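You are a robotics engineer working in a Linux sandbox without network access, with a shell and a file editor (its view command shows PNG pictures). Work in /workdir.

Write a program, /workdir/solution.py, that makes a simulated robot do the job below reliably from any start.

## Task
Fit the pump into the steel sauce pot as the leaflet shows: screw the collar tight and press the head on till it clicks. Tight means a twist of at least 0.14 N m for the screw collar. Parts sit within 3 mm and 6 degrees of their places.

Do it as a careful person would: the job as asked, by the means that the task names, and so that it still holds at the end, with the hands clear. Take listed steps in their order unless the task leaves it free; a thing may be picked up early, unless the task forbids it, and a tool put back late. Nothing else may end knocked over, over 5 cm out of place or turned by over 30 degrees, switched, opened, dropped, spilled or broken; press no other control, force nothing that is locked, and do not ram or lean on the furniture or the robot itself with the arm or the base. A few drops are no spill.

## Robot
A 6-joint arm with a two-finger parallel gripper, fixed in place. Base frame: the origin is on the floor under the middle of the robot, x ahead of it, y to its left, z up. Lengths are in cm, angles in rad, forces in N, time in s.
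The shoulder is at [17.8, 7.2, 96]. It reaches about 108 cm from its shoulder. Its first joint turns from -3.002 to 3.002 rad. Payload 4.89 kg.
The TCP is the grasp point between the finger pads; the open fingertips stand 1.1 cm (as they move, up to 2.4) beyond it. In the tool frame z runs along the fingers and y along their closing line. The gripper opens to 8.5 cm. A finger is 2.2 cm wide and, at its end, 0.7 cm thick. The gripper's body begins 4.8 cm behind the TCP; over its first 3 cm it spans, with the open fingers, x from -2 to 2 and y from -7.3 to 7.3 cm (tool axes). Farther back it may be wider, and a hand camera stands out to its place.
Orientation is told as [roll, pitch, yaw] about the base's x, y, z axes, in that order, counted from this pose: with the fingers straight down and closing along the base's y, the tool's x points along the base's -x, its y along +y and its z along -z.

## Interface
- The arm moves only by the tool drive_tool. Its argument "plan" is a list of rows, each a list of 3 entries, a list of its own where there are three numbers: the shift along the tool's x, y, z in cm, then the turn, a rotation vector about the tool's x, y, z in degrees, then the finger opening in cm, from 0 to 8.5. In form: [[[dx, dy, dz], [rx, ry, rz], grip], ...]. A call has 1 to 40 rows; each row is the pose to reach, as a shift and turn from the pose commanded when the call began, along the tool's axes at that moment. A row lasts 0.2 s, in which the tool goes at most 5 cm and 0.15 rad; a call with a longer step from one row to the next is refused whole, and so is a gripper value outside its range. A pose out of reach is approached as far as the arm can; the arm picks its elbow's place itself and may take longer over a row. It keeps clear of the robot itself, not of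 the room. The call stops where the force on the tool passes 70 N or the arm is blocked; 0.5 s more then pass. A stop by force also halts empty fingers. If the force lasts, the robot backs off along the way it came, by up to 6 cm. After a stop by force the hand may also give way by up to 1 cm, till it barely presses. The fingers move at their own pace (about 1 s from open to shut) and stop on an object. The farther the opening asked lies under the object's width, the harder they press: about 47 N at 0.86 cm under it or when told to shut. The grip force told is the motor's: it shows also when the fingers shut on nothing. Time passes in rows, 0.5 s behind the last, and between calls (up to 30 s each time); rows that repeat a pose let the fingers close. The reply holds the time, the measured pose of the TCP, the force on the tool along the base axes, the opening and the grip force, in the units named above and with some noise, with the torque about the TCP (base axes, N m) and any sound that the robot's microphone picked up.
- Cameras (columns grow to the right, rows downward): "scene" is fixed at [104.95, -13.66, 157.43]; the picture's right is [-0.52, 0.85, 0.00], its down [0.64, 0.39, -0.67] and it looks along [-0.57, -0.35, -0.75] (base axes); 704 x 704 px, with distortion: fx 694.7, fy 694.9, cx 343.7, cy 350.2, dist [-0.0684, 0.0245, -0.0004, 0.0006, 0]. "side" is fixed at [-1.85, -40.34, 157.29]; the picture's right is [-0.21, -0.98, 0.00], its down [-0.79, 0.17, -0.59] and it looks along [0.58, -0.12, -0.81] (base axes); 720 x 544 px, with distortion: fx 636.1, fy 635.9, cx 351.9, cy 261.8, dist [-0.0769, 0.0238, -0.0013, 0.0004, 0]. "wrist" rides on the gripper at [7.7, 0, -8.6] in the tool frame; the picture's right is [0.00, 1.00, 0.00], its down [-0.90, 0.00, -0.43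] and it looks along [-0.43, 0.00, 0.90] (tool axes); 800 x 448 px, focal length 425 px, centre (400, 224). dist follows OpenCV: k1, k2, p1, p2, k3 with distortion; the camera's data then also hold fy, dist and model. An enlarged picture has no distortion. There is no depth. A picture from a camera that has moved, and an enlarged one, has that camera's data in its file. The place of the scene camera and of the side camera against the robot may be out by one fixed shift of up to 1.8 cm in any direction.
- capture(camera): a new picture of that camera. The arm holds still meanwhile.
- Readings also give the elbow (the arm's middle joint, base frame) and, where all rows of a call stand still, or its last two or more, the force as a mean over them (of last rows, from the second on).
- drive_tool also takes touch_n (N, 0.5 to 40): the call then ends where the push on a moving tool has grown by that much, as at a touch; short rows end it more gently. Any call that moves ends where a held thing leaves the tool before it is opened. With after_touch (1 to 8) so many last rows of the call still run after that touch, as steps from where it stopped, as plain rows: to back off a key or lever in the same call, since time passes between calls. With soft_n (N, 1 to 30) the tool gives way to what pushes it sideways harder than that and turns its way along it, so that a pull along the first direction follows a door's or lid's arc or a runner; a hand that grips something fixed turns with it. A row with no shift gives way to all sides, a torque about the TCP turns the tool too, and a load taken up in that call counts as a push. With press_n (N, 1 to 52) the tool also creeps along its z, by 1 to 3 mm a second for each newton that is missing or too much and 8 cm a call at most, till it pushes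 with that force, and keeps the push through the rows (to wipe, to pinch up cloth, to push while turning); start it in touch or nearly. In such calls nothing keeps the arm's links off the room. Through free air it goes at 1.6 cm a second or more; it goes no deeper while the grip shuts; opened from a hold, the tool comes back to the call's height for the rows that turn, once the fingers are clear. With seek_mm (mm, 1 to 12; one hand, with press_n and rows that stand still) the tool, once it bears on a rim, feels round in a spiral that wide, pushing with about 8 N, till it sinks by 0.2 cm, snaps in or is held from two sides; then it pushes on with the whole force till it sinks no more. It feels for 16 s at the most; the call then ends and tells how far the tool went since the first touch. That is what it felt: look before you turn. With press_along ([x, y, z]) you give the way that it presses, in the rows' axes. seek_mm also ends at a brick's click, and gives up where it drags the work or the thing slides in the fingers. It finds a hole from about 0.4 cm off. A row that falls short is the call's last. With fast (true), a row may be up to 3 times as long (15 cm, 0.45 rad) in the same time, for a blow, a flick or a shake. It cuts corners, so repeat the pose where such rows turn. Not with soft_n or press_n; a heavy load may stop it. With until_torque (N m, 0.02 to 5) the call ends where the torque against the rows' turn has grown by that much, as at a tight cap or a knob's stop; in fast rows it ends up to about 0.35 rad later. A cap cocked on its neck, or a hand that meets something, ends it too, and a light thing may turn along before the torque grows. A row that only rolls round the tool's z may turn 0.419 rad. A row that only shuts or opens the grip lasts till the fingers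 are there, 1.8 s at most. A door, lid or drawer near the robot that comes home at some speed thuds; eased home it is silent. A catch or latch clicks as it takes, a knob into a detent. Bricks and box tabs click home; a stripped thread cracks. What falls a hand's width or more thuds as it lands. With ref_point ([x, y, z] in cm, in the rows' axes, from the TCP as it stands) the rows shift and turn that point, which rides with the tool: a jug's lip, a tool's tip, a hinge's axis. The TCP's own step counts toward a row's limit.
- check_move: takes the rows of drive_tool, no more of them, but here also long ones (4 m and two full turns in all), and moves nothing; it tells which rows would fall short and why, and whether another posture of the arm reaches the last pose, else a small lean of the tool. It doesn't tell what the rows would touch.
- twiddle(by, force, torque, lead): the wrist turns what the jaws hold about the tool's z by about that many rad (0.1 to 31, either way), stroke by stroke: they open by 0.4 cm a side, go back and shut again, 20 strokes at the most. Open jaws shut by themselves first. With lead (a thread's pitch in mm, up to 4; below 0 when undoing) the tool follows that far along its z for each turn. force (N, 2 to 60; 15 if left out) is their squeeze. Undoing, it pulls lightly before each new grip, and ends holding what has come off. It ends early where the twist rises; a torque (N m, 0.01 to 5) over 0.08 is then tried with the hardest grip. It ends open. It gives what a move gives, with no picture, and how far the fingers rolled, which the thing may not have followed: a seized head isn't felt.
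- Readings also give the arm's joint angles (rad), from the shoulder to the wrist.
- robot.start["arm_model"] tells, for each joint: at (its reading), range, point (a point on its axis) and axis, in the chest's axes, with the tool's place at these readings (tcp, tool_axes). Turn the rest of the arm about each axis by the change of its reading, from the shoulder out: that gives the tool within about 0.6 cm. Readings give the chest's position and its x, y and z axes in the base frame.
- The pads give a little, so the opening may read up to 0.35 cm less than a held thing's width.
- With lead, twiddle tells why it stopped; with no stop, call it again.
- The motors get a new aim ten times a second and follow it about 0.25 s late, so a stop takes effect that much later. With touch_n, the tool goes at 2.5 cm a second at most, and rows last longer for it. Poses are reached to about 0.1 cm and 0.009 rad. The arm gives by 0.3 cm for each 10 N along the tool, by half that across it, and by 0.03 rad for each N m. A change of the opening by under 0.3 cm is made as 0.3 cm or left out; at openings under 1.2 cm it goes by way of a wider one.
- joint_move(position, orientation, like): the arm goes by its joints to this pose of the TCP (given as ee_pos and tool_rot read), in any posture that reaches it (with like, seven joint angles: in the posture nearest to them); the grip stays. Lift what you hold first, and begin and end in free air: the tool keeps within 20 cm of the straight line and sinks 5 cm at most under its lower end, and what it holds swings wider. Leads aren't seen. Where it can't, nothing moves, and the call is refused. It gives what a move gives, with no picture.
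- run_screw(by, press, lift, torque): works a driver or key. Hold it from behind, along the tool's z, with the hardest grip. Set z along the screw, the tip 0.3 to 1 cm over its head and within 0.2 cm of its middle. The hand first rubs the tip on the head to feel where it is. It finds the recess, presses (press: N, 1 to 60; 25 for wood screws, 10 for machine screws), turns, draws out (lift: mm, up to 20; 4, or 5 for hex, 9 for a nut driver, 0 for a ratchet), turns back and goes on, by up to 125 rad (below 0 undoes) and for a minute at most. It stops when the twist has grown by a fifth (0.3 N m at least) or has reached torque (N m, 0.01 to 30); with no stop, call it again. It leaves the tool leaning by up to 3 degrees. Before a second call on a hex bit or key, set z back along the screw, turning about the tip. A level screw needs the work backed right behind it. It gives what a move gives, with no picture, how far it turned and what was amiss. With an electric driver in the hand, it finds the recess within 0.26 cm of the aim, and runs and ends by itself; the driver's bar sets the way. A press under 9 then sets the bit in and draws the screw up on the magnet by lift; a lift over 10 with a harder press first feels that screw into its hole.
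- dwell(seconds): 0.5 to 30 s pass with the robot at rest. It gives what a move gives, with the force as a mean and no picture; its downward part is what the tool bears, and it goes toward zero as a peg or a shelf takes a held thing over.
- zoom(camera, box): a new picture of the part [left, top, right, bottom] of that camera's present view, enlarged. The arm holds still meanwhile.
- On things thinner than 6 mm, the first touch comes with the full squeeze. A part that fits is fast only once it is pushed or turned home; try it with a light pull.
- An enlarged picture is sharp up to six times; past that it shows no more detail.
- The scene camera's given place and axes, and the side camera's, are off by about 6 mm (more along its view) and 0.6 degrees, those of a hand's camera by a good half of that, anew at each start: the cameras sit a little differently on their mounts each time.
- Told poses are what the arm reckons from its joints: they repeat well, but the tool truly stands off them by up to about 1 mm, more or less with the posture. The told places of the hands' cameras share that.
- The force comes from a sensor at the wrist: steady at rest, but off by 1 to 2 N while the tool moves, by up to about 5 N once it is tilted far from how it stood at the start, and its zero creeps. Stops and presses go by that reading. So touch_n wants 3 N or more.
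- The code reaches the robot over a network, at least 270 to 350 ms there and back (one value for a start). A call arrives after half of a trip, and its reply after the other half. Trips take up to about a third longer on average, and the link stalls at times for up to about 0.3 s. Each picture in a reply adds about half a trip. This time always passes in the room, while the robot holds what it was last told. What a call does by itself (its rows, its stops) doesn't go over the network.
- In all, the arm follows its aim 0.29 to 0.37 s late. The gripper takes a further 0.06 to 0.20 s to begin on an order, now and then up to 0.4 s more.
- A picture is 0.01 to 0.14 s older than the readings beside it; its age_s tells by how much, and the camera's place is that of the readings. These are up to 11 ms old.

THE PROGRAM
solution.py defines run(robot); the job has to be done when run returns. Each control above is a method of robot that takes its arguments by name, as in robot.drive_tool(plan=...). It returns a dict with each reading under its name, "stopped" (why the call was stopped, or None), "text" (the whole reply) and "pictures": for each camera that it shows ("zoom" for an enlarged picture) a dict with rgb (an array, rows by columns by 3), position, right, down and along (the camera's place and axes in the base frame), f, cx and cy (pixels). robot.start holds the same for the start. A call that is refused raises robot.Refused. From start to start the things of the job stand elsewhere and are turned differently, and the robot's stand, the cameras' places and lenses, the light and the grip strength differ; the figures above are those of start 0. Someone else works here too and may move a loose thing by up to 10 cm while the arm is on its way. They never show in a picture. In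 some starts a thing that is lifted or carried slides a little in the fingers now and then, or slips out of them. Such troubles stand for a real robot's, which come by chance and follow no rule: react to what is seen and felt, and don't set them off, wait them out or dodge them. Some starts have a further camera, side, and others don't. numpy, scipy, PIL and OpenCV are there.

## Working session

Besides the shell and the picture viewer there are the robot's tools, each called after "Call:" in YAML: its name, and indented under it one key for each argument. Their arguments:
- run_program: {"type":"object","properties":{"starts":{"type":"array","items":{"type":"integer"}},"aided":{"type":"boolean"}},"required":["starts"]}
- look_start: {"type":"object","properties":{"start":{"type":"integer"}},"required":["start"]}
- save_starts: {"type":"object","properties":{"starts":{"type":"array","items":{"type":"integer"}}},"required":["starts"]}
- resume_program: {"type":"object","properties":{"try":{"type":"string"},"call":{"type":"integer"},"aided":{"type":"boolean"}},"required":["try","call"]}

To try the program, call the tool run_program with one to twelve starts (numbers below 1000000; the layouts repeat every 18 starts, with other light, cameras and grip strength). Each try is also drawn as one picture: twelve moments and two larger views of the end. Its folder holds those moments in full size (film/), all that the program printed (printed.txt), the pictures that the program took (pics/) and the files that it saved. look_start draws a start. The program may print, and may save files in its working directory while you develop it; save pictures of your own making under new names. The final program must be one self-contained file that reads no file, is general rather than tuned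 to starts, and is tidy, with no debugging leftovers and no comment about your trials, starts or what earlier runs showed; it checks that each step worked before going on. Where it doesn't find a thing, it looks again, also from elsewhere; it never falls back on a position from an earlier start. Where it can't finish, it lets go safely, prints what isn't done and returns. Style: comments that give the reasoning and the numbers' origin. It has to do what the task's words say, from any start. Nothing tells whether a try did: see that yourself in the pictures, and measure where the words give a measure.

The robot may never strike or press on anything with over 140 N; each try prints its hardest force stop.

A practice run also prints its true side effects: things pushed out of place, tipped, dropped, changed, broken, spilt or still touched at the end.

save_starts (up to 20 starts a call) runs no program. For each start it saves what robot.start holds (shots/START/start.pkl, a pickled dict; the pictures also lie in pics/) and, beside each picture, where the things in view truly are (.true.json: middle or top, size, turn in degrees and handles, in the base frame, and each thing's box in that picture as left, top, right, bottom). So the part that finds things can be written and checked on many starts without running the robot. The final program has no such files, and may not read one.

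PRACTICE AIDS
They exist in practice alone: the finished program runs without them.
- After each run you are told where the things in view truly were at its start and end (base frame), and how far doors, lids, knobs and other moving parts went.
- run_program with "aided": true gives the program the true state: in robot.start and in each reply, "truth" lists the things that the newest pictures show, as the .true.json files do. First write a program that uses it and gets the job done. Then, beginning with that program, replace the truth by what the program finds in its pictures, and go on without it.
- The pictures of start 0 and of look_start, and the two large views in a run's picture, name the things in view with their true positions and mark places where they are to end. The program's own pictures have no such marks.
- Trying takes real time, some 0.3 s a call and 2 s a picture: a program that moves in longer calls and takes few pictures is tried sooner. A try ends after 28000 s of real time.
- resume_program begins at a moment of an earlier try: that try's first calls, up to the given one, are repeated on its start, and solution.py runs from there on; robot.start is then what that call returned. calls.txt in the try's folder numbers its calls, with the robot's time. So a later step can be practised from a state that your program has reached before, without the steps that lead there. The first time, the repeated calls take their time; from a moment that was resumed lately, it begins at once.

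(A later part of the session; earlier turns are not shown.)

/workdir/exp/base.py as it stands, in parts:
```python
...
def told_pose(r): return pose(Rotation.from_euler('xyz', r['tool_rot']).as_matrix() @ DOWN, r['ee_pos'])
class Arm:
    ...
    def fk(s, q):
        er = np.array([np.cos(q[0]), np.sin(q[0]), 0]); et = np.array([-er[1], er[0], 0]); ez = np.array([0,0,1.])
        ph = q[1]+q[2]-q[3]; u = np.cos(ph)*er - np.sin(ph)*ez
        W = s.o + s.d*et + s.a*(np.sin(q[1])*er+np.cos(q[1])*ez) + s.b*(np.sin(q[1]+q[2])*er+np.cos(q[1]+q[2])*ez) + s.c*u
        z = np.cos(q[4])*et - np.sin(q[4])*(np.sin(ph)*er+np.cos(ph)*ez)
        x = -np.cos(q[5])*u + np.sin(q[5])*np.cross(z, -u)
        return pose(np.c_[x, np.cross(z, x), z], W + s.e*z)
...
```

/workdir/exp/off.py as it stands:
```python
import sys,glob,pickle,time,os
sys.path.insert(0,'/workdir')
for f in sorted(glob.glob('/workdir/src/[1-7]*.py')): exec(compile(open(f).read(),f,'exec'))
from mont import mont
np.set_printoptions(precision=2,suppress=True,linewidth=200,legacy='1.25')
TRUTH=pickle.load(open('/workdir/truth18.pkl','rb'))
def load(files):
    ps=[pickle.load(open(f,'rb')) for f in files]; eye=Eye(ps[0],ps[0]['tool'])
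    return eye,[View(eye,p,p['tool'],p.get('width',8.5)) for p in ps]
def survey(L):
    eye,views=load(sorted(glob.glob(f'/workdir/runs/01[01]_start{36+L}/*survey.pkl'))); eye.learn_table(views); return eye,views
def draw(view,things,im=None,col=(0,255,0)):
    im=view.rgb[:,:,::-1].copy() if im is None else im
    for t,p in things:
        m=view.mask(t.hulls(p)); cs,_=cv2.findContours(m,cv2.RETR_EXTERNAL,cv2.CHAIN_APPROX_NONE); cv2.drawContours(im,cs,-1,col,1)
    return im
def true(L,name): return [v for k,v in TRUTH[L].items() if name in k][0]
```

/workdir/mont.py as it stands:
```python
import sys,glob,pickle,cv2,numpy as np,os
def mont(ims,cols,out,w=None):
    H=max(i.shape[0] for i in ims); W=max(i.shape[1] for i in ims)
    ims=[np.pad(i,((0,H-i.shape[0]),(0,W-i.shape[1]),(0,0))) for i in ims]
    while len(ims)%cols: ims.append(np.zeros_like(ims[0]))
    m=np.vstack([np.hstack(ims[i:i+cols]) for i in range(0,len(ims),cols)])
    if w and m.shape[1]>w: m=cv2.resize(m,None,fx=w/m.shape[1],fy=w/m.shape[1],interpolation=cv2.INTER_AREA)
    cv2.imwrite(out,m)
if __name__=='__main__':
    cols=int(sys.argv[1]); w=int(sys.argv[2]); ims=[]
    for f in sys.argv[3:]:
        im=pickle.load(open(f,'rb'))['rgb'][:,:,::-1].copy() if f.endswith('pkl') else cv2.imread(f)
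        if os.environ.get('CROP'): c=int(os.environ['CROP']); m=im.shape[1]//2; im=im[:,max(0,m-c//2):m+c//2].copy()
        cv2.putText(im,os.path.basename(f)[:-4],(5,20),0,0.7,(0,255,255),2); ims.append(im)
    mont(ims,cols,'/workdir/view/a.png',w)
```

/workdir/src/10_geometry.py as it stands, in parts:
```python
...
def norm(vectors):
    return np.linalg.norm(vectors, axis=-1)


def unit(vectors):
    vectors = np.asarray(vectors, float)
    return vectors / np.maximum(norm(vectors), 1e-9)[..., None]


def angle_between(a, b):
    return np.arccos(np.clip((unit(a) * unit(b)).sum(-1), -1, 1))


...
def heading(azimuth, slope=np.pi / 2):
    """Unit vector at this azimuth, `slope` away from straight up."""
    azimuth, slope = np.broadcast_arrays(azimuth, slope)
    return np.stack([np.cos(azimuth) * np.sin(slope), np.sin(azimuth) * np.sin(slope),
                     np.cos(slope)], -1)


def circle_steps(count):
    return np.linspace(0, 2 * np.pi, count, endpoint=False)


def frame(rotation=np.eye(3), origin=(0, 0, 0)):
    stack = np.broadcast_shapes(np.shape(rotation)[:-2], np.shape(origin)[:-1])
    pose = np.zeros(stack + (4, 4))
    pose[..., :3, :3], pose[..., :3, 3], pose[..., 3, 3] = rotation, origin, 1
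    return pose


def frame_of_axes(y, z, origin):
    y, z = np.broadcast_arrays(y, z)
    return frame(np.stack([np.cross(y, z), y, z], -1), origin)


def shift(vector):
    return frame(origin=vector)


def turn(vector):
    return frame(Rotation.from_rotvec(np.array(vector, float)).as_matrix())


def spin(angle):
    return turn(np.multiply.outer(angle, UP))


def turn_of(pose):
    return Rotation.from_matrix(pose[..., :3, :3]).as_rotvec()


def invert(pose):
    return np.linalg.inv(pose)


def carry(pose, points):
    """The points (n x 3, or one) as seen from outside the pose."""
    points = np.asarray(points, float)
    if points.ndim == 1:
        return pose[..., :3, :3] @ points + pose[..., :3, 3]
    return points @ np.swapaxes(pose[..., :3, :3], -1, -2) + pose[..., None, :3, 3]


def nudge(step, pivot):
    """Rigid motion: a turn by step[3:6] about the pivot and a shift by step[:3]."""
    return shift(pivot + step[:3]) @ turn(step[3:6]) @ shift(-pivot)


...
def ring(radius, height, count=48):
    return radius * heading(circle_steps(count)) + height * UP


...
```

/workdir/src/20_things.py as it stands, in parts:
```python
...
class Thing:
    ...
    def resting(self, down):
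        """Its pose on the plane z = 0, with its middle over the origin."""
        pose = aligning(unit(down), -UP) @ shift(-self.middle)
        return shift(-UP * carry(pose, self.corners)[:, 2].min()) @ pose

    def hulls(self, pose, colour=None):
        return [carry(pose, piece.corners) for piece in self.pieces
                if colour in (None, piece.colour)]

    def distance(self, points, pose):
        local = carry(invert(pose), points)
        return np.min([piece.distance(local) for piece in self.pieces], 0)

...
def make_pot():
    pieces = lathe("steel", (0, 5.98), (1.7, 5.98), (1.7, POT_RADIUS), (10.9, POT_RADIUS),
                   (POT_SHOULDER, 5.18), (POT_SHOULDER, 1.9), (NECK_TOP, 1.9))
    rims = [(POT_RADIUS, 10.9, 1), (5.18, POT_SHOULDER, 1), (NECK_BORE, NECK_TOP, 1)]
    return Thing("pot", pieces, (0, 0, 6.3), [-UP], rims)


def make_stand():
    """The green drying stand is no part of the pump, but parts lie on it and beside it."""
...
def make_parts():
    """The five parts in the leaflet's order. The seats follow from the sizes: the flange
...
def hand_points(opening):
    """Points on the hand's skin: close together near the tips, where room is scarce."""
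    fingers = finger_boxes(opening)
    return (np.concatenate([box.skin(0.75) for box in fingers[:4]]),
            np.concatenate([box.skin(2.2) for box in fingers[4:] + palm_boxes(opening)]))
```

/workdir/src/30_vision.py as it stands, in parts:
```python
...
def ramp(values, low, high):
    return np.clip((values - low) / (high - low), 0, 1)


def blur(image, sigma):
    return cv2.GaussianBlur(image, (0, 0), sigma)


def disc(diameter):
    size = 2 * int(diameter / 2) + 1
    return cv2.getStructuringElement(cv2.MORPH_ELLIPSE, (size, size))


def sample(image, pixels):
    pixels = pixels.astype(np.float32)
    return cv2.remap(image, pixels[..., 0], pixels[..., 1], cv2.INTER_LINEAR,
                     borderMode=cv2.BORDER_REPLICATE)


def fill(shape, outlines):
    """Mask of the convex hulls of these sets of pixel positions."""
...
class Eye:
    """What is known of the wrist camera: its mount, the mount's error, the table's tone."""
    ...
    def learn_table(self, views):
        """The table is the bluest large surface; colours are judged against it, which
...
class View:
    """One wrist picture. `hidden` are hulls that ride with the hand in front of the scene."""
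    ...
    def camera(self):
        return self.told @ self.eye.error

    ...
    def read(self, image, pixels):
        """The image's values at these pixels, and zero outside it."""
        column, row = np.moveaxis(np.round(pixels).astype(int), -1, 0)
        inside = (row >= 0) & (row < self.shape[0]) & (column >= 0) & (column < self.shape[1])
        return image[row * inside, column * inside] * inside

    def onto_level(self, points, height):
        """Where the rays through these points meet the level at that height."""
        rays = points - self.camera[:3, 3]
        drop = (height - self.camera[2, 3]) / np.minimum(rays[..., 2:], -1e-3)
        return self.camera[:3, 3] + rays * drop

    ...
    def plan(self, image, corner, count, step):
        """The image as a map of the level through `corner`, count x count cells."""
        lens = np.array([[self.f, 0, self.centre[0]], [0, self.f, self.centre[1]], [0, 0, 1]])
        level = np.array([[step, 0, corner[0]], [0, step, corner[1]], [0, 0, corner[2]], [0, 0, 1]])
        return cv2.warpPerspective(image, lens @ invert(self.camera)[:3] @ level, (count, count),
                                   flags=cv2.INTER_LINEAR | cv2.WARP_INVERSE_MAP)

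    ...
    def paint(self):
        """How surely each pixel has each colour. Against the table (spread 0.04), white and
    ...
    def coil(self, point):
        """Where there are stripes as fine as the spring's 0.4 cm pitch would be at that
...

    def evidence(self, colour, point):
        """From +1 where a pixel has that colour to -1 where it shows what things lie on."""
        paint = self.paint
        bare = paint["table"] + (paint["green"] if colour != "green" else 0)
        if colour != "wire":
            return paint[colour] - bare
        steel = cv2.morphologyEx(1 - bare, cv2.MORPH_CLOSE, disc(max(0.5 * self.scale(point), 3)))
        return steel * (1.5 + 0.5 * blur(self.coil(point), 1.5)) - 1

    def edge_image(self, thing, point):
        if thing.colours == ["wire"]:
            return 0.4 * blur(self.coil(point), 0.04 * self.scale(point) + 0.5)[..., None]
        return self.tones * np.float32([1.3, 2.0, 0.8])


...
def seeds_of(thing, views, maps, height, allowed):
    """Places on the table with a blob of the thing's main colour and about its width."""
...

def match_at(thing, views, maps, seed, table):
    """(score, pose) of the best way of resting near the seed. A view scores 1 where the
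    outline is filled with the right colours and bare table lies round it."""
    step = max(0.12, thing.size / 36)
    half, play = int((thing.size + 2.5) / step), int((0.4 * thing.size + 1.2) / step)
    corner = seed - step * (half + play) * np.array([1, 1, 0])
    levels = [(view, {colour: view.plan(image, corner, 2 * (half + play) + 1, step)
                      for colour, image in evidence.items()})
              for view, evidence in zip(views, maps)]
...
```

View /workdir/view/a.png

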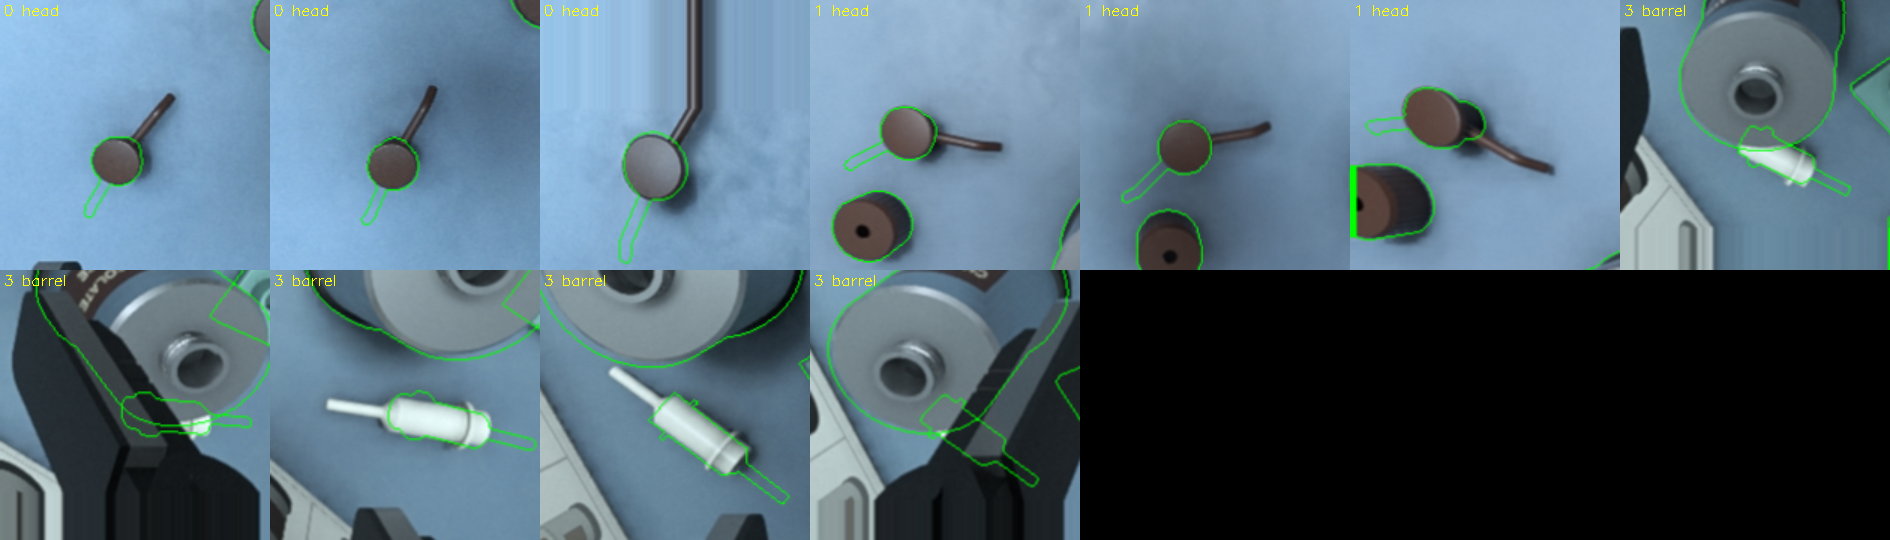

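```bash
cd /workdir && python3 - <<'E'
s=open('src/30_vision.py').read()
a=s.index('def match_at'); 
s=s[:a]+'''def match_at(thing, views, maps, seed, table, rest):
    """(score, pose) of the best yaw and place near the seed for this way of resting. A view
    scores 1 where the outline is filled with the right colours and bare table lies round it."""
    step = max(0.14, thing.size / 30)
    half, play = int((thing.size + 2.5) / step), int((0.4 * thing.size + 1.2) / step)
    corner = seed - step * (half + play) * np.array([1, 1, 0])
    levels = [(view, {colour: view.plan(image, corner, 2 * (half + play) + 1, step)
                      for colour, image in evidence.items()})
              for view, evidence in zip(views, maps) if view.read(view.free, view.pixels(seed))]
    # The gap keeps a thin tube or spout that lies a little off from counting against itself.
    gap, band = disc(0.16 * thing.size / step), disc((0.16 * thing.size + 1.0) / step)
    best = (-1.0, None)
    for yaw in circle_steps(1 if thing.lathed and abs(rest[2, 2]) > 0.99 else 30) if levels else ():
        pose, total = shift(np.r_[seed[:2], table]) @ spin(yaw) @ rest, 0
        for view, level in levels:
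            masks = {colour: fill((2 * half + 1,) * 2, [
                (view.onto_level(hull, seed[2]) - seed)[:, :2] / step + half
                for hull in thing.hulls(pose, colour)]) for colour in thing.colours}
            outside, score = 1 - cv2.dilate(np.max(list(masks.values()), 0), gap), 0
            for colour, mask in masks.items():
                around = cv2.dilate(mask, band) * outside
                kernel = mask / max(mask.sum(), 1) - around / max(around.sum(), 1)
                score += cv2.matchTemplate(level[colour], kernel.astype(np.float32), cv2.TM_CCORR)
            # Cubes let one clear view count for more than several doubtful ones.
            total += (score / (2 * len(masks))) ** 3
        row, column = np.unravel_index(total.argmax(), total.shape)
        if np.cbrt(total.max()) > best[0]:
            best = np.cbrt(total.max()), shift([(column - play) * step, (row - play) * step, 0]) @ pose
    return best


def colour_maps(thing, views, height, known):
    """The evidence for the thing's colours in each view. What the fingers or the `known`
    things cover counts neither for nor against."""
    maps = []
    for view in views:
        covered = view.mask([hull for other in known for hull in other.hulls(other.pose)])
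        usable = view.free & (cv2.dilate(covered, disc(5)) == 0)
        below = np.r_[view.camera[:2, 3], height]
        maps.append({colour: view.evidence(colour, below) * usable for colour in thing.colours})
    return maps


def find(thing, views, table, allowed, known):
    """Candidates for a thing on the table, best first: for each place its score and one
    pose for every way of resting that matches about as well as the best."""
    height = table + min(carry(rest, thing.middle)[2] for rest in thing.rests) + 0.4
    maps = colour_maps(thing, views, height, known)
    found = []
    for seed in seeds_of(thing, views, maps, height, allowed):
        matches = sorted((match_at(thing, views, maps, seed, table, rest) for rest in thing.rests),
                         key=lambda match: -match[0])
        top = matches[0][0]
        if top > 0.35:
            found.append((top, [pose for score, pose in matches if score > 0.75 * top]))
    candidates = []
    for score, poses in sorted(found, key=lambda entry: -entry[0]):
        if all(norm(carry(poses[0], thing.middle) - carry(others[0], thing.middle)) > 3
               for _, others in candidates):
            candidates.append((score, poses))
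    return candidates


# ---- Measuring: the model's edges are laid onto the pictures' edges. ----

def outline_of(view, hulls, spacing):
    """Points (in the room) on the outline of these convex hulls, and its picture normals."""
    pictured = [view.pixels(hull) for hull in hulls]
    points, normals = [], []
    for hull, pixels in zip(hulls, pictured):
        loop = cv2.convexHull(pixels.astype(np.float32), returnPoints=False)[:, 0]
        loop = np.r_[loop, loop[0]]
        sides = np.diff(pixels[loop], axis=0)
        run = np.r_[0, np.cumsum(norm(sides))]
        stations = np.arange(spacing / 2, run[-1], spacing)
        points.append(np.stack([np.interp(stations, run, axis) for axis in hull[loop].T], -1))
        normals.append(unit(sides[np.searchsorted(run, stations) - 1])[:, ::-1] * [1, -1])
    points, normals = np.concatenate(points), np.concatenate(normals)
    outer = view.read(fill(view.shape, pictured), view.pixels(points) + 2.5 * normals) == 0
    return points[outer], normals[outer]


def edges_of(view, thing, pose, others, usable):
    """The outline and rims that this view can see past the thing itself and the others."""
    spacing = max(0.15, thing.size / 30)
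    eye = view.camera[:3, 3]
    edges = [outline_of(view, thing.hulls(pose), spacing * view.scale(carry(pose, thing.middle)))]
    for radius, height, side in thing.rims:
        if side * (carry(invert(pose), eye)[2] - height) > 0:
            points = carry(pose, ring(radius, height, int(2 * np.pi * radius / spacing) + 16))
            pixels = view.pixels(points)
            edges.append((points, unit(np.roll(pixels, 1, 0) - np.roll(pixels, -1, 0))[:, ::-1] * [1, -1]))
    points, normals = (np.concatenate(column) for column in zip(*edges))
    rays = points[:, None] + unit(eye - points)[:, None] * (0.1 * 1.45 ** np.arange(14))[:, None]
    seen = view.read(usable, view.pixels(points))
    for blocker, place in [(thing, pose)] + [(other, other.pose) for other in others]:
        seen &= blocker.distance(rays, place).min(1) > -0.03
    return points[seen], normals[seen]


def steps_across(image, pixels, normals, reach, scale):
    """Along each normal, the four clearest steps in the image: offsets (cm) and weights."""
    offsets = np.arange(-int(reach * scale) - 3, int(reach * scale) + 4)
    lines = pixels[:, None] + normals[:, None] * offsets[:, None]
    along = normals[:, None, ::-1] * [1, -1]
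    profile = np.mean([sample(image, lines + k * along) for k in (-1.5, 0, 1.5)], 0)
    profile = profile.reshape(*lines.shape[:2], -1)
    strength = norm(profile[:, 2:] - profile[:, :-2])
    before, here, after = strength[:, :-2], strength[:, 1:-1], strength[:, 2:]
    peaks = np.where((here >= before) & (here > after), here, 0)
    places = offsets[2:-2] + 0.5 * (before - after) / np.minimum(before - 2 * here + after, -1e-6)
    best = np.argsort(-peaks, 1)[:, :4]
    # Grain makes steps of about 0.02; a faint true edge 0.06.
    return (np.take_along_axis(places, best, 1) / scale,
            ramp(np.take_along_axis(peaks, best, 1), 0.02, 0.1))


def freedom(shifts, turns=(0, 0, 0), axes=np.eye(3)):
    """How far a pose may be off (one sigma; cm and rad) along and about these axes."""
    columns = np.kron(np.eye(2), axes) * np.r_[shifts, turns]
    return columns[:, columns.any(0)]


class Fit:
    """The pose, near a guess, in which a thing's edges meet most edges in the views.
    quality: the share of its edges that do; weight: their number less those that don't.
    With `lens` (a freedom, too) the error of the camera's mount is fitted along."""

    def __init__(self, thing, guess, views, free, others=(), reach=0.9, pivot=None,
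                 lens=np.zeros((6, 0)), held=False):
        self.thing, self.guess, self.views, self.others = thing, guess, views, others
        self.free, self.lens, self.held = free, lens, held
        self.pivot = carry(guess, thing.middle) if pivot is None else pivot
        self.images = [view.edge_image(thing, self.pivot) for view in views]
        self.state = np.zeros(free.shape[1] + lens.shape[1])
        self.random = np.random.default_rng(0)
        self.quality = self.weight = 0.0
        stages = [(reach, 0.15), (reach / 2, 0.09), (0.25, 0.05), (0.15, 0.035), (0.15, 0.035)]
        for stage, (span, tolerance) in enumerate(stages):
            if not self.observe(span, tolerance):
                break
            step = self.polish(self.search(0.5 ** stage) if stage < 2 else 0 * self.state)
            self.state += step
            support = self.support(step, 1.4).max(-1)
            self.quality, self.weight = support.mean(), (2 * support - 1).sum()
        self.pose, self.error = self.poses(self.state)

    def poses(self, state):
        count = self.free.shape[1]
        return (nudge(self.free @ state[:count], self.pivot) @ self.guess,
                nudge(self.lens @ state[count:], np.zeros(3)))

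    def observe(self, span, tolerance):
        """Collect the steps near each edge point, and how the state moves the point."""
        pose, error = self.poses(self.state)
        varied = [self.poses(self.state + 0.01 * axis) for axis in np.eye(len(self.state))]
        rows = []
        for view, image in zip(self.views, self.images):
            usable = view.past_fingers if self.held else view.free
            points, normals = edges_of(view, self.thing, pose, self.others, usable)
            if len(points):
                scale, pixels = view.scale(self.pivot), view.pixels(points, error)
                local = carry(invert(pose), points)
                moves = [((view.pixels(carry(p, local), e) - pixels) * normals).sum(1) for p, e in varied]
                rows.append((np.stack(moves, 1) / (0.01 * scale),
                             *steps_across(image, pixels, normals, span, scale),
                             np.full((len(points), 1), max(tolerance, 0.7 / scale))))
        if sum(len(row[0]) for row in rows) < 15:
            self.quality = self.weight = 0.0
            return False
        self.slopes, self.offsets, self.strengths, self.tolerance = map(np.concatenate, zip(*rows))
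        return True

    def support(self, steps, slack=1.0):
        misses = self.offsets - (steps @ self.slopes.T)[..., None]
        return self.strengths * np.exp(-0.5 * (misses / (slack * self.tolerance)) ** 2)

    def search(self, spread):
        """Random search that narrows on its best tenth: a wrong edge nearby can't trap it."""
        steps = self.random.normal(0, spread, (400, len(self.state)))
        steps[0] = 0
        for _ in range(6):
            gains = 0.3 * self.support(steps).max(-1).sum(-1) - 0.5 * norm(self.state + steps) ** 2
            best = steps[np.argsort(-gains)[:40]]
            mixes = self.random.normal(0, 1.1 / np.sqrt(40), (200, 40))
            steps = np.r_[best, best[:10].mean(0) + mixes @ (best - best.mean(0))]
        return best[0]

    def polish(self, step):
        """Least squares on each point's best step; neighbours err alike, by about 0.5 mm."""
        every = np.arange(len(self.slopes))
        for _ in range(6):
            support = self.support(step, 1.3)
            chosen = support.argmax(1)
            weighted = self.slopes.T * support[every, chosen] / 0.05 ** 2
            step = np.linalg.solve(weighted @ self.slopes + np.eye(len(step)),
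                                   weighted @ self.offsets[every, chosen] - self.state)
        return step

'''
open('src/30_vision.py','w').write(s)
E
cd exp && cat > t2.py <<'E'
from off import *
R='/workdir/runs/'
eye,views=load(sorted(glob.glob(R+'004_start8/*pot.pkl'))); eye.learn_table(views); print(eye.table_tone)
pot=make_pot(); rng=np.random.default_rng(1)
for k in range(4):
    t0=time.time(); eye.error=np.eye(4); vs=[views[i] for i in rng.choice(8,4,replace=False)] if k else views
    F=Fit(pot,shift(np.array([51.39,43.07,74.01])+rng.normal(0,[.4,.4,.6])),vs,freedom([.5,.5,.8]),lens=freedom([.35,.35,.35],[.007]*3),reach=1.5)
    print(F.pose[:3,3],F.error[:3,3],np.degrees(turn_of(F.error)),round(F.quality,2),round(time.time()-t0,1))
    if k==0: E=F.error; pot.pose=F.pose
eye.error=E
def V(pat): 
    ps=[pickle.load(open(f,'rb')) for f in sorted(glob.glob(R+pat))]; return [View(eye,p,p['tool'],p.get('width',8.5)) for p in ps]
b,s,p,c,h=make_parts(); out=[]
G={b:shift([25.676,59.769,74.829])@spin(0.848+np.pi)@turn([0,-1.474,0]),s:shift([50.3,63.9,74]),p:shift([41.14,61.72,74]),c:shift([32.26,49.69,74]),h:shift([51.2,26.57,74])@spin(-1.526)}
for t,g in G.items():
    vs=V(f'004_start8/*{t.name}.pkl')
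    for k in range(3):
        t0=time.time(); F=Fit(t,nudge(rng.normal(0,[.35,.35,.2,.04,.04,.08]),carry(g,t.middle))@g,vs[:2],freedom([.4,.4,.4],[.08,.08,.12]))
        d=invert(g)@F.pose; print(t.name,carry(F.pose,t.middle)-carry(g,t.middle),round(np.degrees(angle_between(F.pose[:3,2],g[:3,2])),1),round(F.quality,2),round(F.weight),round(time.time()-t0,2))
    out+=[draw(v,[(t,F.pose)])[:,150:650] for v in vs[:2]]
vs=V('004_start8/*spring.pkl')+V('005_start8/01[1-4]*.pkl')
for v in vs[:2]+vs[3:]:
    pt=np.array([50.3,63.9,76]) if v in vs[:3] else carry(v.tool,[0,0,3]); im=cv2.cvtColor((v.coil(pt)*255).astype(np.uint8),8); im[~v.free]//=2; im[~v.free,0]+=100; out.append(im[:,150:650])
mont(out,6,'/workdir/view/a.png',1900)
E
python3 t2.py
```

```text
[-0.19  0.04  5.24]
[51.4  43.08 74.04] [ 0.22 -0.03 -0.02] [-0.01 -0.01  0.21] 0.77 1.0
[51.4  43.08 74.04] [ 0.21 -0.01 -0.04] [0.07 0.04 0.11] 0.78 0.4
[51.41 43.08 74.03] [ 0.21 -0.04 -0.01] [-0.02  0.01  0.24] 0.82 0.4
[51.4  43.09 74.05] [ 0.16 -0.    0.  ] [0.07 0.15 0.13] 0.76 0.4
barrel [-0.04 -0.04  0.05] 0.1 0.96 237 0.07
barrel [-0.04 -0.04  0.05] 0.1 0.96 234 0.07
barrel [-0.04 -0.04  0.05] 0.1 0.96 237 0.06
spring [-0.04  0.   -0.07] 1.1 0.44 -14 0.67
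spring [-0.04  0.   -0.07] 1.2 0.44 -14 0.65
spring [-0.04  0.   -0.07] 1.1 0.44 -13 0.66
plunger [-0.    0.    0.03] 0.4 0.94 174 0.06
plunger [-0.    0.    0.03] 0.4 0.95 174 0.05
plunger [-0.    0.    0.03] 0.4 0.94 173 0.05
collar [-0.02 -0.01  0.04] 0.4 0.81 247 0.09
collar [-0.02 -0.01  0.04] 0.4 0.81 249 0.09
collar [-0.02 -0.01  0.04] 0.4 0.81 247 0.09
head [-0.02  0.02  0.1 ] 0.9 0.84 183 0.07
head [-0.02  0.02  0.1 ] 0.8 0.84 182 0.07
head [-0.02  0.02  0.1 ] 0.9 0.84 184 0.07
```

View /workdir/view/a.png

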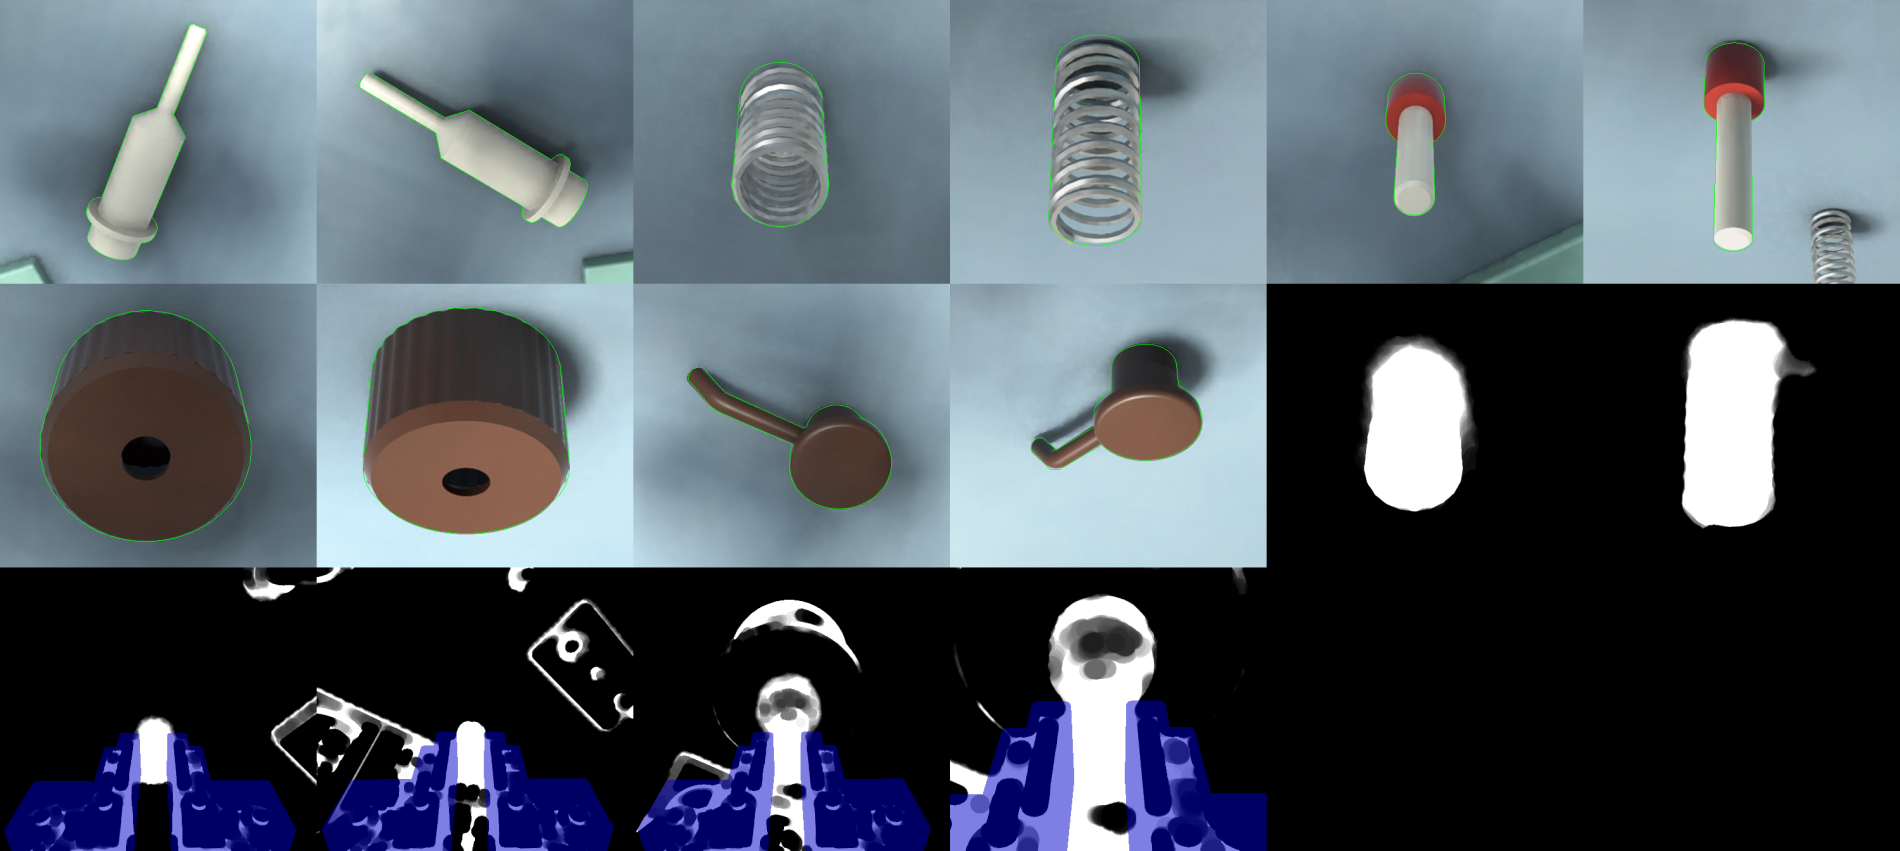

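```bash
cd /workdir && python3 - <<'E'
s=open('src/30_vision.py').read()
s=s.replace('''        if thing.colours == ["wire"]:
            return 0.4 * blur(self.coil(point), 0.04 * self.scale(point) + 0.5)[..., None]
        return self.tones * np.float32([1.3, 2.0, 0.8])
''','''        """The picture in which to look for the thing's edges; the spring's gaps are closed."""
        if thing.colours != ["wire"]:
            return self.tones * np.float32([1.3, 2.0, 0.8])
        sigma = 0.04 * self.scale(point) + 0.5
        return 0.2 * sigma * blur(cv2.merge([self.coil(point), self.closed(point)]), sigma)
''')
s=s.replace('''    def evidence(self, colour, point):''','''    def closed(self, point):
        """Where neither table nor stand shows, but for gaps as narrow as the spring's."""
        covered = 1 - self.paint["table"] - self.paint["green"]
        return cv2.morphologyEx(covered, cv2.MORPH_CLOSE, disc(max(0.5 * self.scale(point), 3)))

    def evidence(self, colour, point):''')
s=s.replace('''        paint = self.paint
        bare = paint["table"] + (paint["green"] if colour != "green" else 0)
        if colour != "wire":
            return paint[colour] - bare
        steel = cv2.morphologyEx(1 - bare, cv2.MORPH_CLOSE, disc(max(0.5 * self.scale(point), 3)))
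        return steel * (1.5 + 0.5 * blur(self.coil(point), 1.5)) - 1
''','''        if colour == "wire":
            return self.closed(point) * (1.5 + 0.5 * blur(self.coil(point), 1.5)) - 1
        return self.paint[colour] - self.paint["table"] - self.paint["green"] * (colour != "green")
''')
open('src/30_vision.py','w').write(s)
E
cat > src/40_arm.py <<'E'

# --------------------------------------------------------------------------------------
# The arm.
# --------------------------------------------------------------------------------------

class Setback(Exception):
    """A step didn't work out; it is worth looking again and trying anew."""


class Arm:
    """Kinematics with the elbow up and the wrist unflipped, as the arm starts. The lengths
    (cm) are those between the axes of robot.start["arm_model"]."""

    UPPER, FORE, WRIST, SIDE, TOOL = 42.5, 39.2, 10.0, 13.4, 24.2
    LINK_RADIUS = 6.0

    def __init__(self, start):
        model = start["arm_model"]
        self.shoulder = np.add(start["chest position"], model["point"][0])
        self.limits = np.array([span for span in model["range"] if span[1] > span[0]])

    def joints(self, tool):
        """Joint angles for tool poses; NaN where out of reach, near a joint's end or with the
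        elbow nearly straight."""
        x, z = tool[..., :3, 0], tool[..., :3, 2]
        wrist = tool[..., :3, 3] - self.TOOL * z - self.shoulder
        with np.errstate(invalid="ignore"):
            base = (np.arctan2(wrist[..., 1], wrist[..., 0])
                    - np.arcsin(self.SIDE / norm(wrist[..., :2])))
            out, side = heading(base), heading(base + np.pi / 2)
            dip = np.arctan2(-(z * out).sum(-1), -z[..., 2])
            far = (wrist * out).sum(-1) - self.WRIST * np.cos(dip)
            high = wrist[..., 2] + self.WRIST * np.sin(dip)
            bend = np.arccos((far ** 2 + high ** 2 - self.UPPER ** 2 - self.FORE ** 2)
                             / (2 * self.UPPER * self.FORE))
        lift = np.arctan2(far, high) - np.arctan2(self.FORE * np.sin(bend),
                                                  self.UPPER + self.FORE * np.cos(bend))
        unrolled = -heading(base, np.pi / 2 + dip)
        roll = np.arctan2((x * np.cross(z, unrolled)).sum(-1), (x * unrolled).sum(-1))
        joints = np.stack([base, lift, bend, lift + bend - dip, angle_between(z, side), roll], -1)
        inside = (joints > self.limits[:, 0] + 0.05) & (joints < self.limits[:, 1] - 0.05)
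        return np.where((inside.all(-1) & (bend > 0.2))[..., None], joints, np.nan)

    def chain(self, joints):
        """Elbow, end of the forearm, wrist centre and the tool's pose at these angles."""
        base, lift, bend, pitch, swing, roll = np.moveaxis(joints, -1, 0)
        dip, side = lift + bend - pitch, heading(base + np.pi / 2)
        elbow = self.shoulder + self.UPPER * heading(base, lift)
        forearm = elbow + self.FORE * heading(base, lift + bend)
        link = heading(base, np.pi / 2 + dip)
        wrist = forearm + self.SIDE * side + self.WRIST * link
        z = np.cos(swing)[..., None] * side - np.sin(swing)[..., None] * heading(base, dip)
        y = np.sin(roll)[..., None] * link - np.cos(roll)[..., None] * np.cross(z, link)
        return elbow, forearm, wrist, frame_of_axes(y, z, wrist + self.TOOL * z)

    def pose(self, joints):
        return self.chain(joints)[3]

    def links(self, joints):
        """Centres of balls of LINK_RADIUS that cover the forearm and the wrist."""
        elbow, forearm, wrist, tool = self.chain(joints)
        side, z = heading(joints[..., 0] + np.pi / 2), tool[..., :3, 2]
        return np.stack([elbow + share * (forearm - elbow) for share in np.linspace(0.2, 1, 6)]
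                        + [forearm + 0.5 * self.SIDE * side, forearm + self.SIDE * side,
                           wrist, wrist + 5 * z], -2)

    def out_from_shoulder(self, point):
        """(azimuth, distance) of a point from the first joint's axis."""
        offset = (point - self.shoulder)[..., :2]
        return np.arctan2(offset[..., 1], offset[..., 0]), norm(offset)


DOWN = turn([0, np.pi, 0])
ROW_SHIFT, ROW_TURN = 4.5, 0.135     # a tenth under what a row may do


def eased(count):
    """Shares of a way, from rest to rest; the largest step is 1.3 times the mean."""
    time = np.linspace(0, 1, count + 1)
    speeds = ramp(np.minimum(time[1:] + time[:-1], 2 - time[1:] - time[:-1]), 0, 0.45)
    return np.cumsum(speeds) / speeds.sum()


def straight(start, goal, shares):
    poses = start @ turn(np.multiply.outer(shares, turn_of(invert(start) @ goal)))
    poses[:, :3, 3] += np.multiply.outer(shares, (goal - start)[:3, 3])
    return poses


def rows_needed(poses, pace=ROW_SHIFT):
    """How many rows each step between these poses takes at least."""
    steps = invert(poses[:-1]) @ poses[1:]
    return np.maximum(norm(steps[:, :3, 3]) / pace, norm(turn_of(steps)) / ROW_TURN)


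class Hand:
    """The robot's calls in terms of poses, and what the hand holds."""

    def __init__(self, robot):
        self.robot, self.arm = robot, Arm(robot.start)
        self.order, self.heard = OPEN, ""
        self.part = self.hold = self.held_width = None    # hold: the part's pose in the tool frame
        self.note(robot.start)
        self.eye = Eye(robot.start["pictures"]["wrist"], self.pose)

    def note(self, reply):
        rotation = Rotation.from_euler("xyz", reply["tool_rot"]).as_matrix()
        self.pose = frame(rotation, reply["ee_pos"]) @ DOWN
        self.opening, self.stopped = reply["gripper_width"], reply.get("stopped")
        self.force = np.array(reply.get("mean force", reply["ft_force"]))
        self.torque = np.array(reply["ft_torque"])
        self.heard += str(reply.get("heard") or "")

    def follow(self, poses, **guards):
        """Drive through the poses, one a row. True if nothing stopped it."""
        for first in range(0, len(poses), 40):
            steps = invert(poses[first - 1] if first else self.pose) @ poses[first:first + 40]
            plan = [[step[:3, 3].tolist(), np.degrees(turn_of(step)).tolist(), float(self.order)]
                    for step in steps]
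            self.note(self.robot.drive_tool(plan=plan, **guards))
            if self.stopped:
                break
        self.check_hold()
        return not self.stopped

    def check_hold(self):
        """The fingers are told 0.9 cm under the width, so they close up on a lost part."""
        if self.part and self.opening < self.held_width - 0.45:
            part = self.part
            part.pose, self.part = self.pose @ self.hold, None
            raise Setback(f"the {part.name} slipped out of the fingers")

    def line(self, goal, pace=3.0, **guards):
        count = int(1.35 * rows_needed(np.array([self.pose, goal]), pace)[0]) + 1
        return self.follow(straight(self.pose, goal, np.r_[eased(count), 1]), **guards)

    def land(self, goal):
        """A line, and a second one for what the joints' play has left over."""
        if self.line(goal) and norm((self.pose - goal)[:3, 3]) > 0.04:
            self.line(goal)

    def feel(self, goal, force=4.0):
        """A slow line that ends at a touch (4 N lies clear of the noise). True if it did."""
        return not self.line(goal, pace=0.45, touch_n=force)

    def sweep(self, joints):
        """Along a close row of joint angles, easing in and out."""
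        run = np.r_[0, np.cumsum(rows_needed(self.arm.pose(joints)) + 1e-6)]
        stations = np.r_[eased(int(1.35 * run[-1]) + 2), 1] * run[-1]
        path = np.stack([np.interp(stations, run, angles) for angles in joints.T], -1)
        if not self.follow(self.arm.pose(path)):
            raise Setback(f"the arm was stopped on its way ({self.stopped})")

    def fingers(self, opening):
        self.order = np.clip(opening, 0, OPEN)
        self.follow(np.array([self.pose] * 2))

    def release(self, opening):
        self.part.pose, self.part = self.pose @ self.hold, None
        self.fingers(opening)

    def view(self, point=None, radius=None):
        """A picture; with a point and a radius, enlarged to that ball (six times at most)."""
        if point is None:
            picture = self.robot.capture(camera="wrist")["pictures"]["wrist"]
        else:
            size = np.array(self.eye.shape[::-1])
            local = carry(invert(self.pose @ self.eye.mount), point)
            half = np.clip(self.eye.f * radius / local[2] / size[1], 1 / 12, 0.5) * size
            centre = np.clip(self.eye.f * local[:2] / local[2] + size / 2, half, size - half)
            box = np.round(np.r_[centre - half, centre + half]).astype(int).tolist()
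            picture = self.robot.zoom(camera="wrist", box=box)["pictures"]["zoom"]
        carried = self.part.hulls(self.pose @ self.hold) if self.part else ()
        return View(self.eye, picture, self.pose, self.opening, carried)

E
cat > src/50_room.py <<'E'

# --------------------------------------------------------------------------------------
# The room: what stands where, and how much space that leaves.
# --------------------------------------------------------------------------------------

class Clutter:
    """All that isn't modelled (leaflets, other people's things, walls), as a height map of
    1 cm cells. A ray that ends on bare table has passed through empty space; whatever hides
    the table from every view is taken to be as tall as the rays allow."""

    SPAN = 85
    LEVELS = np.arange(0, 30, 2.0)     # the tallest thing on the table, a leaflet, is 26.5 cm

    def __init__(self, arm, centre, table):
        self.arm, self.corner = arm, np.r_[centre[:2] - self.SPAN, table]
        self.count = 2 * self.SPAN
        rows, columns = np.mgrid[:self.count, :self.count]
        self.cells = self.corner + np.stack([columns, rows, 0 * rows], -1)
        self.clear = np.zeros((len(self.LEVELS), self.count, self.count), bool)
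        self.bare = np.zeros((self.count, self.count), bool)
        self.field = self.inset = None

    def carve(self, view, known):
        table = ((blur(view.paint["table"], 1.5) > 0.5) & view.free).astype(np.uint8)
        _, labels, sizes, _ = cv2.connectedComponentsWithStats(table)
        table *= sizes[labels, cv2.CC_STAT_AREA] > 3000      # not the leaflet's blue boxes
        modelled = view.mask([hull for thing in known for hull in thing.hulls(thing.pose)])
        empty = np.maximum(table, cv2.dilate(modelled, disc(21))) * view.free
        empty = cv2.erode(cv2.morphologyEx(empty, cv2.MORPH_CLOSE, disc(7)), disc(5))
        self.bare |= view.plan(table, self.corner, self.count, 1) > 0
        for clear, level in zip(self.clear, self.LEVELS):
            if self.corner[2] + level < view.camera[2, 3] - 3:
                clear |= view.plan(empty, self.corner + level * UP, self.count, 1) > 0
        self.field = self.inset = None

    def table_inset(self, points):
        """How far inside the table's outline (the hull of all bare cells) the points lie."""
        if self.inset is None:
            cells = np.argwhere(ndimage.binary_opening(self.bare, iterations=2))[:, ::-1]
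            top = fill(self.bare.shape, [cells] if len(cells) else [])
            self.inset = ndimage.distance_transform_edt(top) - ndimage.distance_transform_edt(1 - top)
        return self.look_up(self.inset, (points - self.corner)[..., 1::-1])

    @staticmethod
    def look_up(grid, indices):
        return ndimage.map_coordinates(grid, np.moveaxis(indices, -1, 0), order=1, mode="nearest")

    def distance(self, points):
        if self.field is None:
            inset = self.table_inset(self.cells)
            height = np.where(self.clear[0], -1, (~self.clear * self.LEVELS[:, None, None]).max(0))
            # Far beyond the table there may be a wall; between it and the robot there is floor.
            height[inset < -14] = 100
            near = (self.arm.out_from_shoulder(self.cells)[1] < 45) | (inset > 0)
            between = fill(inset.shape, [np.argwhere(near)[:, ::-1]]) > 0
            height[between & (inset < 1.5)] = -1
            solid = np.arange(0, 60, 2.0)[:, None, None] <= height
            self.field = (ndimage.distance_transform_edt(~solid, (2, 1, 1))
                          - ndimage.distance_transform_edt(solid, (2, 1, 1)) - 0.5)
        return self.look_up(self.field, (points - self.corner)[..., ::-1] / [2, 1, 1])


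class Room:
    def __init__(self, hand):
        self.hand, self.arm = hand, hand.arm
        self.pot, self.stand, self.parts = make_pot(), make_stand(), make_parts()
        self.table = self.clutter = None

    def things(self, *without):
        """Those whose place is known, but for the held one and those named."""
        return [thing for thing in (self.pot, self.stand, *self.parts) if thing.pose is not None
                and thing is not self.hand.part and thing not in without]

    def place_pot(self, pose):
        """What is fitted goes along with the pot."""
        for part in self.parts:
            if part.fitted:
                part.pose = shift((pose - self.pot.pose)[:3, 3]) @ part.pose
        self.pot.pose = pose

    def seat_of(self, part):
        return shift(self.pot.pose[:3, 3] + part.seat * UP)

    def distance(self, points, without=()):
        """From the points to the modelled things; exact up to 4 cm."""
        nearest = np.full(points.shape[:-1], 10.0)
        for thing in self.things(*without):
            close = norm(points - thing.centre) < thing.size + 10
            nearest[close] = np.minimum(nearest[close], thing.distance(points[close], thing.pose))
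        return nearest

    def clearance(self, tools, opening, without=(), load=None, flat=1.0):
        """The least gap (cm) round hand, arm and load (points in the tool frame) at each tool
        pose; -inf out of reach. The gap over the table, which is known best, counts `flat` times."""
        joints = self.arm.joints(tools)
        reached = np.isfinite(joints).all(-1)
        gaps = np.full(len(tools), -np.inf)
        tools, joints = tools[reached], joints[reached]
        fine, coarse = hand_points(round(float(opening), 1))
        fine = fine if load is None else np.r_[fine, load]
        least = np.full(len(tools), 10.0)
        # The coarse points lie 2.2 cm apart, so a thin stem may come 0.7 cm nearer than they tell.
        for points, slack in ((carry(tools, fine), 0), (carry(tools, coarse), 0.7),
                              (self.arm.links(joints), Arm.LINK_RADIUS)):
            if self.clutter and len(tools):
                gap = np.minimum(self.distance(points, without), self.clutter.distance(points))
                over = flat * (points[..., 2] - self.table - slack)
                least = np.minimum(least, np.minimum(gap - slack, over).min(-1))
        gaps[reached] = least
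        return gaps

    def load(self):
        hand = self.hand
        return carry(hand.hold, hand.part.corners[::6]) if hand.part else None

    def route(self, goal, opening):
        """Joint angles along a clear way to the goal: direct, or lifted as little as will do."""
        start, best = self.hand.pose, (-np.inf, None)
        ends = np.array([start, goal])
        inward = -heading(self.arm.out_from_shoulder(ends[:, :3, 3])[0])
        first = self.hand.joints
        for rise, pull in itertools.product((0, 4, 8, 13, 19, 26, 35), (0, 0.4, 0.8)):
            if pull and not rise:
                continue
            lifts = np.maximum(ends[:, 2, 3].min() + rise - ends[:, 2, 3], rise / 3)
            above = shift(lifts[:, None] * (UP + pull * inward)) @ ends
            stops = np.r_[[first], self.arm.joints(np.r_[above, [goal]])]
            if not rise:
                stops = stops[[0, 3]]
            if not np.isfinite(stops).all():
                continue
            path = np.concatenate([np.linspace(a, b, int(abs(b - a).max() / 0.06 + abs(b - a)[:3].max() / 0.025) + 2)
                                   for a, b in zip(stops, stops[1:])])
            tools = self.arm.pose(path)
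            gaps = self.clearance(tools, opening, load=self.load())
            gaps[~np.isfinite(gaps)] = 0 if rise else -1
            # 2 cm on the way; next to the ends no more than they have themselves.
            away = norm(tools[:, None, :3, 3] - ends[:, :3, 3])
            spare = (gaps - np.minimum((gaps[[0, -1]] - 0.25 + 0.15 * away).min(1), 2.0)).min()
            if spare >= 0:
                return path
            best = max(best, (spare, path), key=lambda entry: entry[0])
        if best[0] < -1.2:
            raise Setback("there is no clear way for the arm")
        return best[1]

    def go(self, goal, opening=None):
        hand = self.hand
        opening = hand.opening if opening is None else opening
        path = self.route(goal, max(opening, hand.opening))
        if not hand.part:
            hand.order = opening
        hand.sweep(path)

    def viewpoint(self, points, distance, preference, without=(), yaw=0.0):
        """A tool pose from which the camera sees the points, at about that distance.
        preference(tools, directions from the points to the camera) gives each a cost."""
        hand, target = self.hand, np.mean(points, 0)
        # The fingers fill the picture's lower third, and a held part its middle.
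        aims = unit([[-0.45, -0.12, 1], [0.45, -0.12, 1]] if hand.part else [[0, -0.16, 1]])
        grid = np.array(list(itertools.product(
            circle_steps(16), np.radians([-50, -35, -15, 0, 15, 30]), np.radians([-25, 0, 25]),
            (1, 1.3, 1.7), range(len(aims)))))
        tools = spin(yaw + grid[:, 0]) @ DOWN @ turn(np.c_[grid[:, 2], -grid[:, 1], 0 * grid[:, 0]])
        cameras = tools @ hand.eye.mount
        directions = -np.einsum("nij,nj->ni", cameras[:, :3, :3], aims[grid[:, 4].astype(int)])
        places = target + directions * distance * grid[:, 3:4]
        tools[:, :3, 3] = places - cameras[:, :3, 3]
        costs = (preference(tools, directions) + 1.2 * (grid[:, 3] - 1)
                 + 0.12 * abs(self.arm.joints(tools) - hand.joints).max(1))
        order = [k for k in np.argsort(costs) if np.isfinite(costs[k]) and directions[k, 2] > 0.45]
        best = (np.inf, None)
        for first in range(0, len(order), 30):
            batch = order[first:first + 30]
            if costs[batch[0]] > best[0]:
                break
            gaps = self.clearance(tools[batch], hand.opening if hand.part else OPEN, load=self.load())
            rays = (points[:, None] + np.linspace(0.08, 1, 16)[:, None]
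                    * (places[batch][:, None, None] - points[:, None]))
            hidden = np.minimum(self.distance(rays, without), self.clutter.distance(rays) + 1).min(-1) < 0.1
            totals = np.where(gaps > 1.5, costs[batch] + 2 * hidden.mean(1) + 0.2 * ramp(-gaps, -4, -1.5), np.inf)
            best = min(best, (totals.min(), tools[batch[totals.argmin()]]), key=lambda entry: entry[0])
        if best[1] is None:
            raise Setback("there is no room for the camera")
        return best[1]

    def free_spots(self, near):
        """Places on bare table to put a part down: roomy, well within reach, off the edge."""
        cells = self.clutter.cells[self.clutter.bare][::3]
        reach = self.arm.out_from_shoulder(cells)[1]
        room = np.minimum(self.clutter.distance(cells + 2 * UP), self.clutter.table_inset(cells))
        for thing in self.things():
            if norm(thing.centre - near) > 0.01:
                room = np.minimum(room, thing.distance(cells + UP, thing.pose))
        merit = np.minimum(room, 13) - 0.3 * np.maximum(abs(reach - 62) - 12, 0) - 0.04 * norm(cells - near)
        spots = []
        for cell in cells[np.argsort(-merit)]:
            if all(norm(cell - spot) > 9 for spot in spots):
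                spots.append(cell)
            if len(spots) == 3:
                break
        return spots

E
python3 - <<'E'
s=open('/workdir/src/40_arm.py').read()
s=s.replace('''        self.opening, self.stopped = reply["gripper_width"], reply.get("stopped")
''','''        self.joints = np.delete(reply["joint angles"], 2)     # the third is a dummy
        self.opening, self.stopped = reply["gripper_width"], reply.get("stopped")
''')
open('/workdir/src/40_arm.py','w').write(s)
E
cd exp && cat > t3.py <<'E'
from off import *
import base
S=pickle.load(open('/workdir/shots/0/start.pkl','rb')); A=Arm(S); B=base.Arm(S); rng=np.random.default_rng(0)
q=rng.uniform([-2,-.3,.5,0,.6,-3],[2,1,2.2,3,2.5,3],(5,6)); T=A.pose(q)
print(abs(T-np.array([B.fk(x) for x in q])).max(), abs(A.joints(T)-q).max(1))
for s in (0,5,7,30):
    S=pickle.load(open(f'/workdir/shots/{s}/start.pkl','rb')); print(A.joints(base.told_pose(S))-np.delete(S['joint angles'],2), S['ee_pos'])
print(A.limits, np.diff(np.r_[0,eased(10)])*10, eased(1), eased(2))
# stand measurement + label
out=[]
for L in (8,5,11):
    eye,views=survey(L); F=pickle.load(open(f'/tmp/found{L}.pkl','rb')); st=make_stand(); P=F['stand']
    f=Fit(st,P,views,freedom([.6,.6,.0],[0,0,.1])); print(f.quality)
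    for v in views:
        if v.read(v.free,v.pixels(f.pose[:3,3])):
            im=v.rgb[:,:,::-1].copy(); uv=v.pixels(f.pose[:3,3]); im=draw(v,[(st,f.pose)])
            for pc in st.pieces[1:]:
                for q in v.pixels(carry(f.pose,pc.corners[48::4])): im[int(q[1]+.5)%448,int(q[0]+.5)%800]=(0,0,255)
            out.append(cv2.resize(cv2.getRectSubPix(im,(200,200),tuple(map(float,np.round(uv)+.5))),None,fx=2,fy=2))
eye,views=load(sorted(glob.glob('/workdir/runs/004_start8/*pot.pkl'))); eye.error=nudge(np.array([.22,-.03,-.02,0,0,.0037]),np.zeros(3))
th=np.radians(np.arange(-100-60,-100+60,.25)); z=np.arange(11,0,-.04)
for i in (4,7):
    P=np.array([51.4,43.08,74.02])+5.47*heading(th)[None]+z[:,None,None]*UP; im=sample(views[i].rgb,views[i].pixels(P))[:,:,::-1].copy(); im[::25,:10]=255; im[:8,::40]=255; out.append(im)
mont(out,4,'/workdir/view/a.png',1800)
E
python3 t3.py
```

```text
7.105427357601002e-15 [0. 0. 0. 0. 0.]
[-0.001 -0.    -0.    -0.     0.    -0.001] [42.42, -34.23, 107.22]
[ 0. -0.  0.  0. -0.  0.] [3.77, 46.41, 102.67]
[ 0.001  0.001 -0.001  0.     0.001 -0.001] [53.8, 15.7, 100.9]
[-0.001 -0.     0.001 -0.001 -0.    -0.001] [29.08, 38.19, 107.66]
[[-2.967  2.967]
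 [-1.658  1.955]
 [ 0.035  2.862]
 [-1.152  4.765]
 [-2.967  2.967]
 [-3.054  3.054]] [0.286 0.857 1.286 1.286 1.286 1.286 1.286 1.286 0.857 0.286] [1.] [0.5 1. ]
0.7401356099633402
0.48190206152725795
0.590305569527552
```

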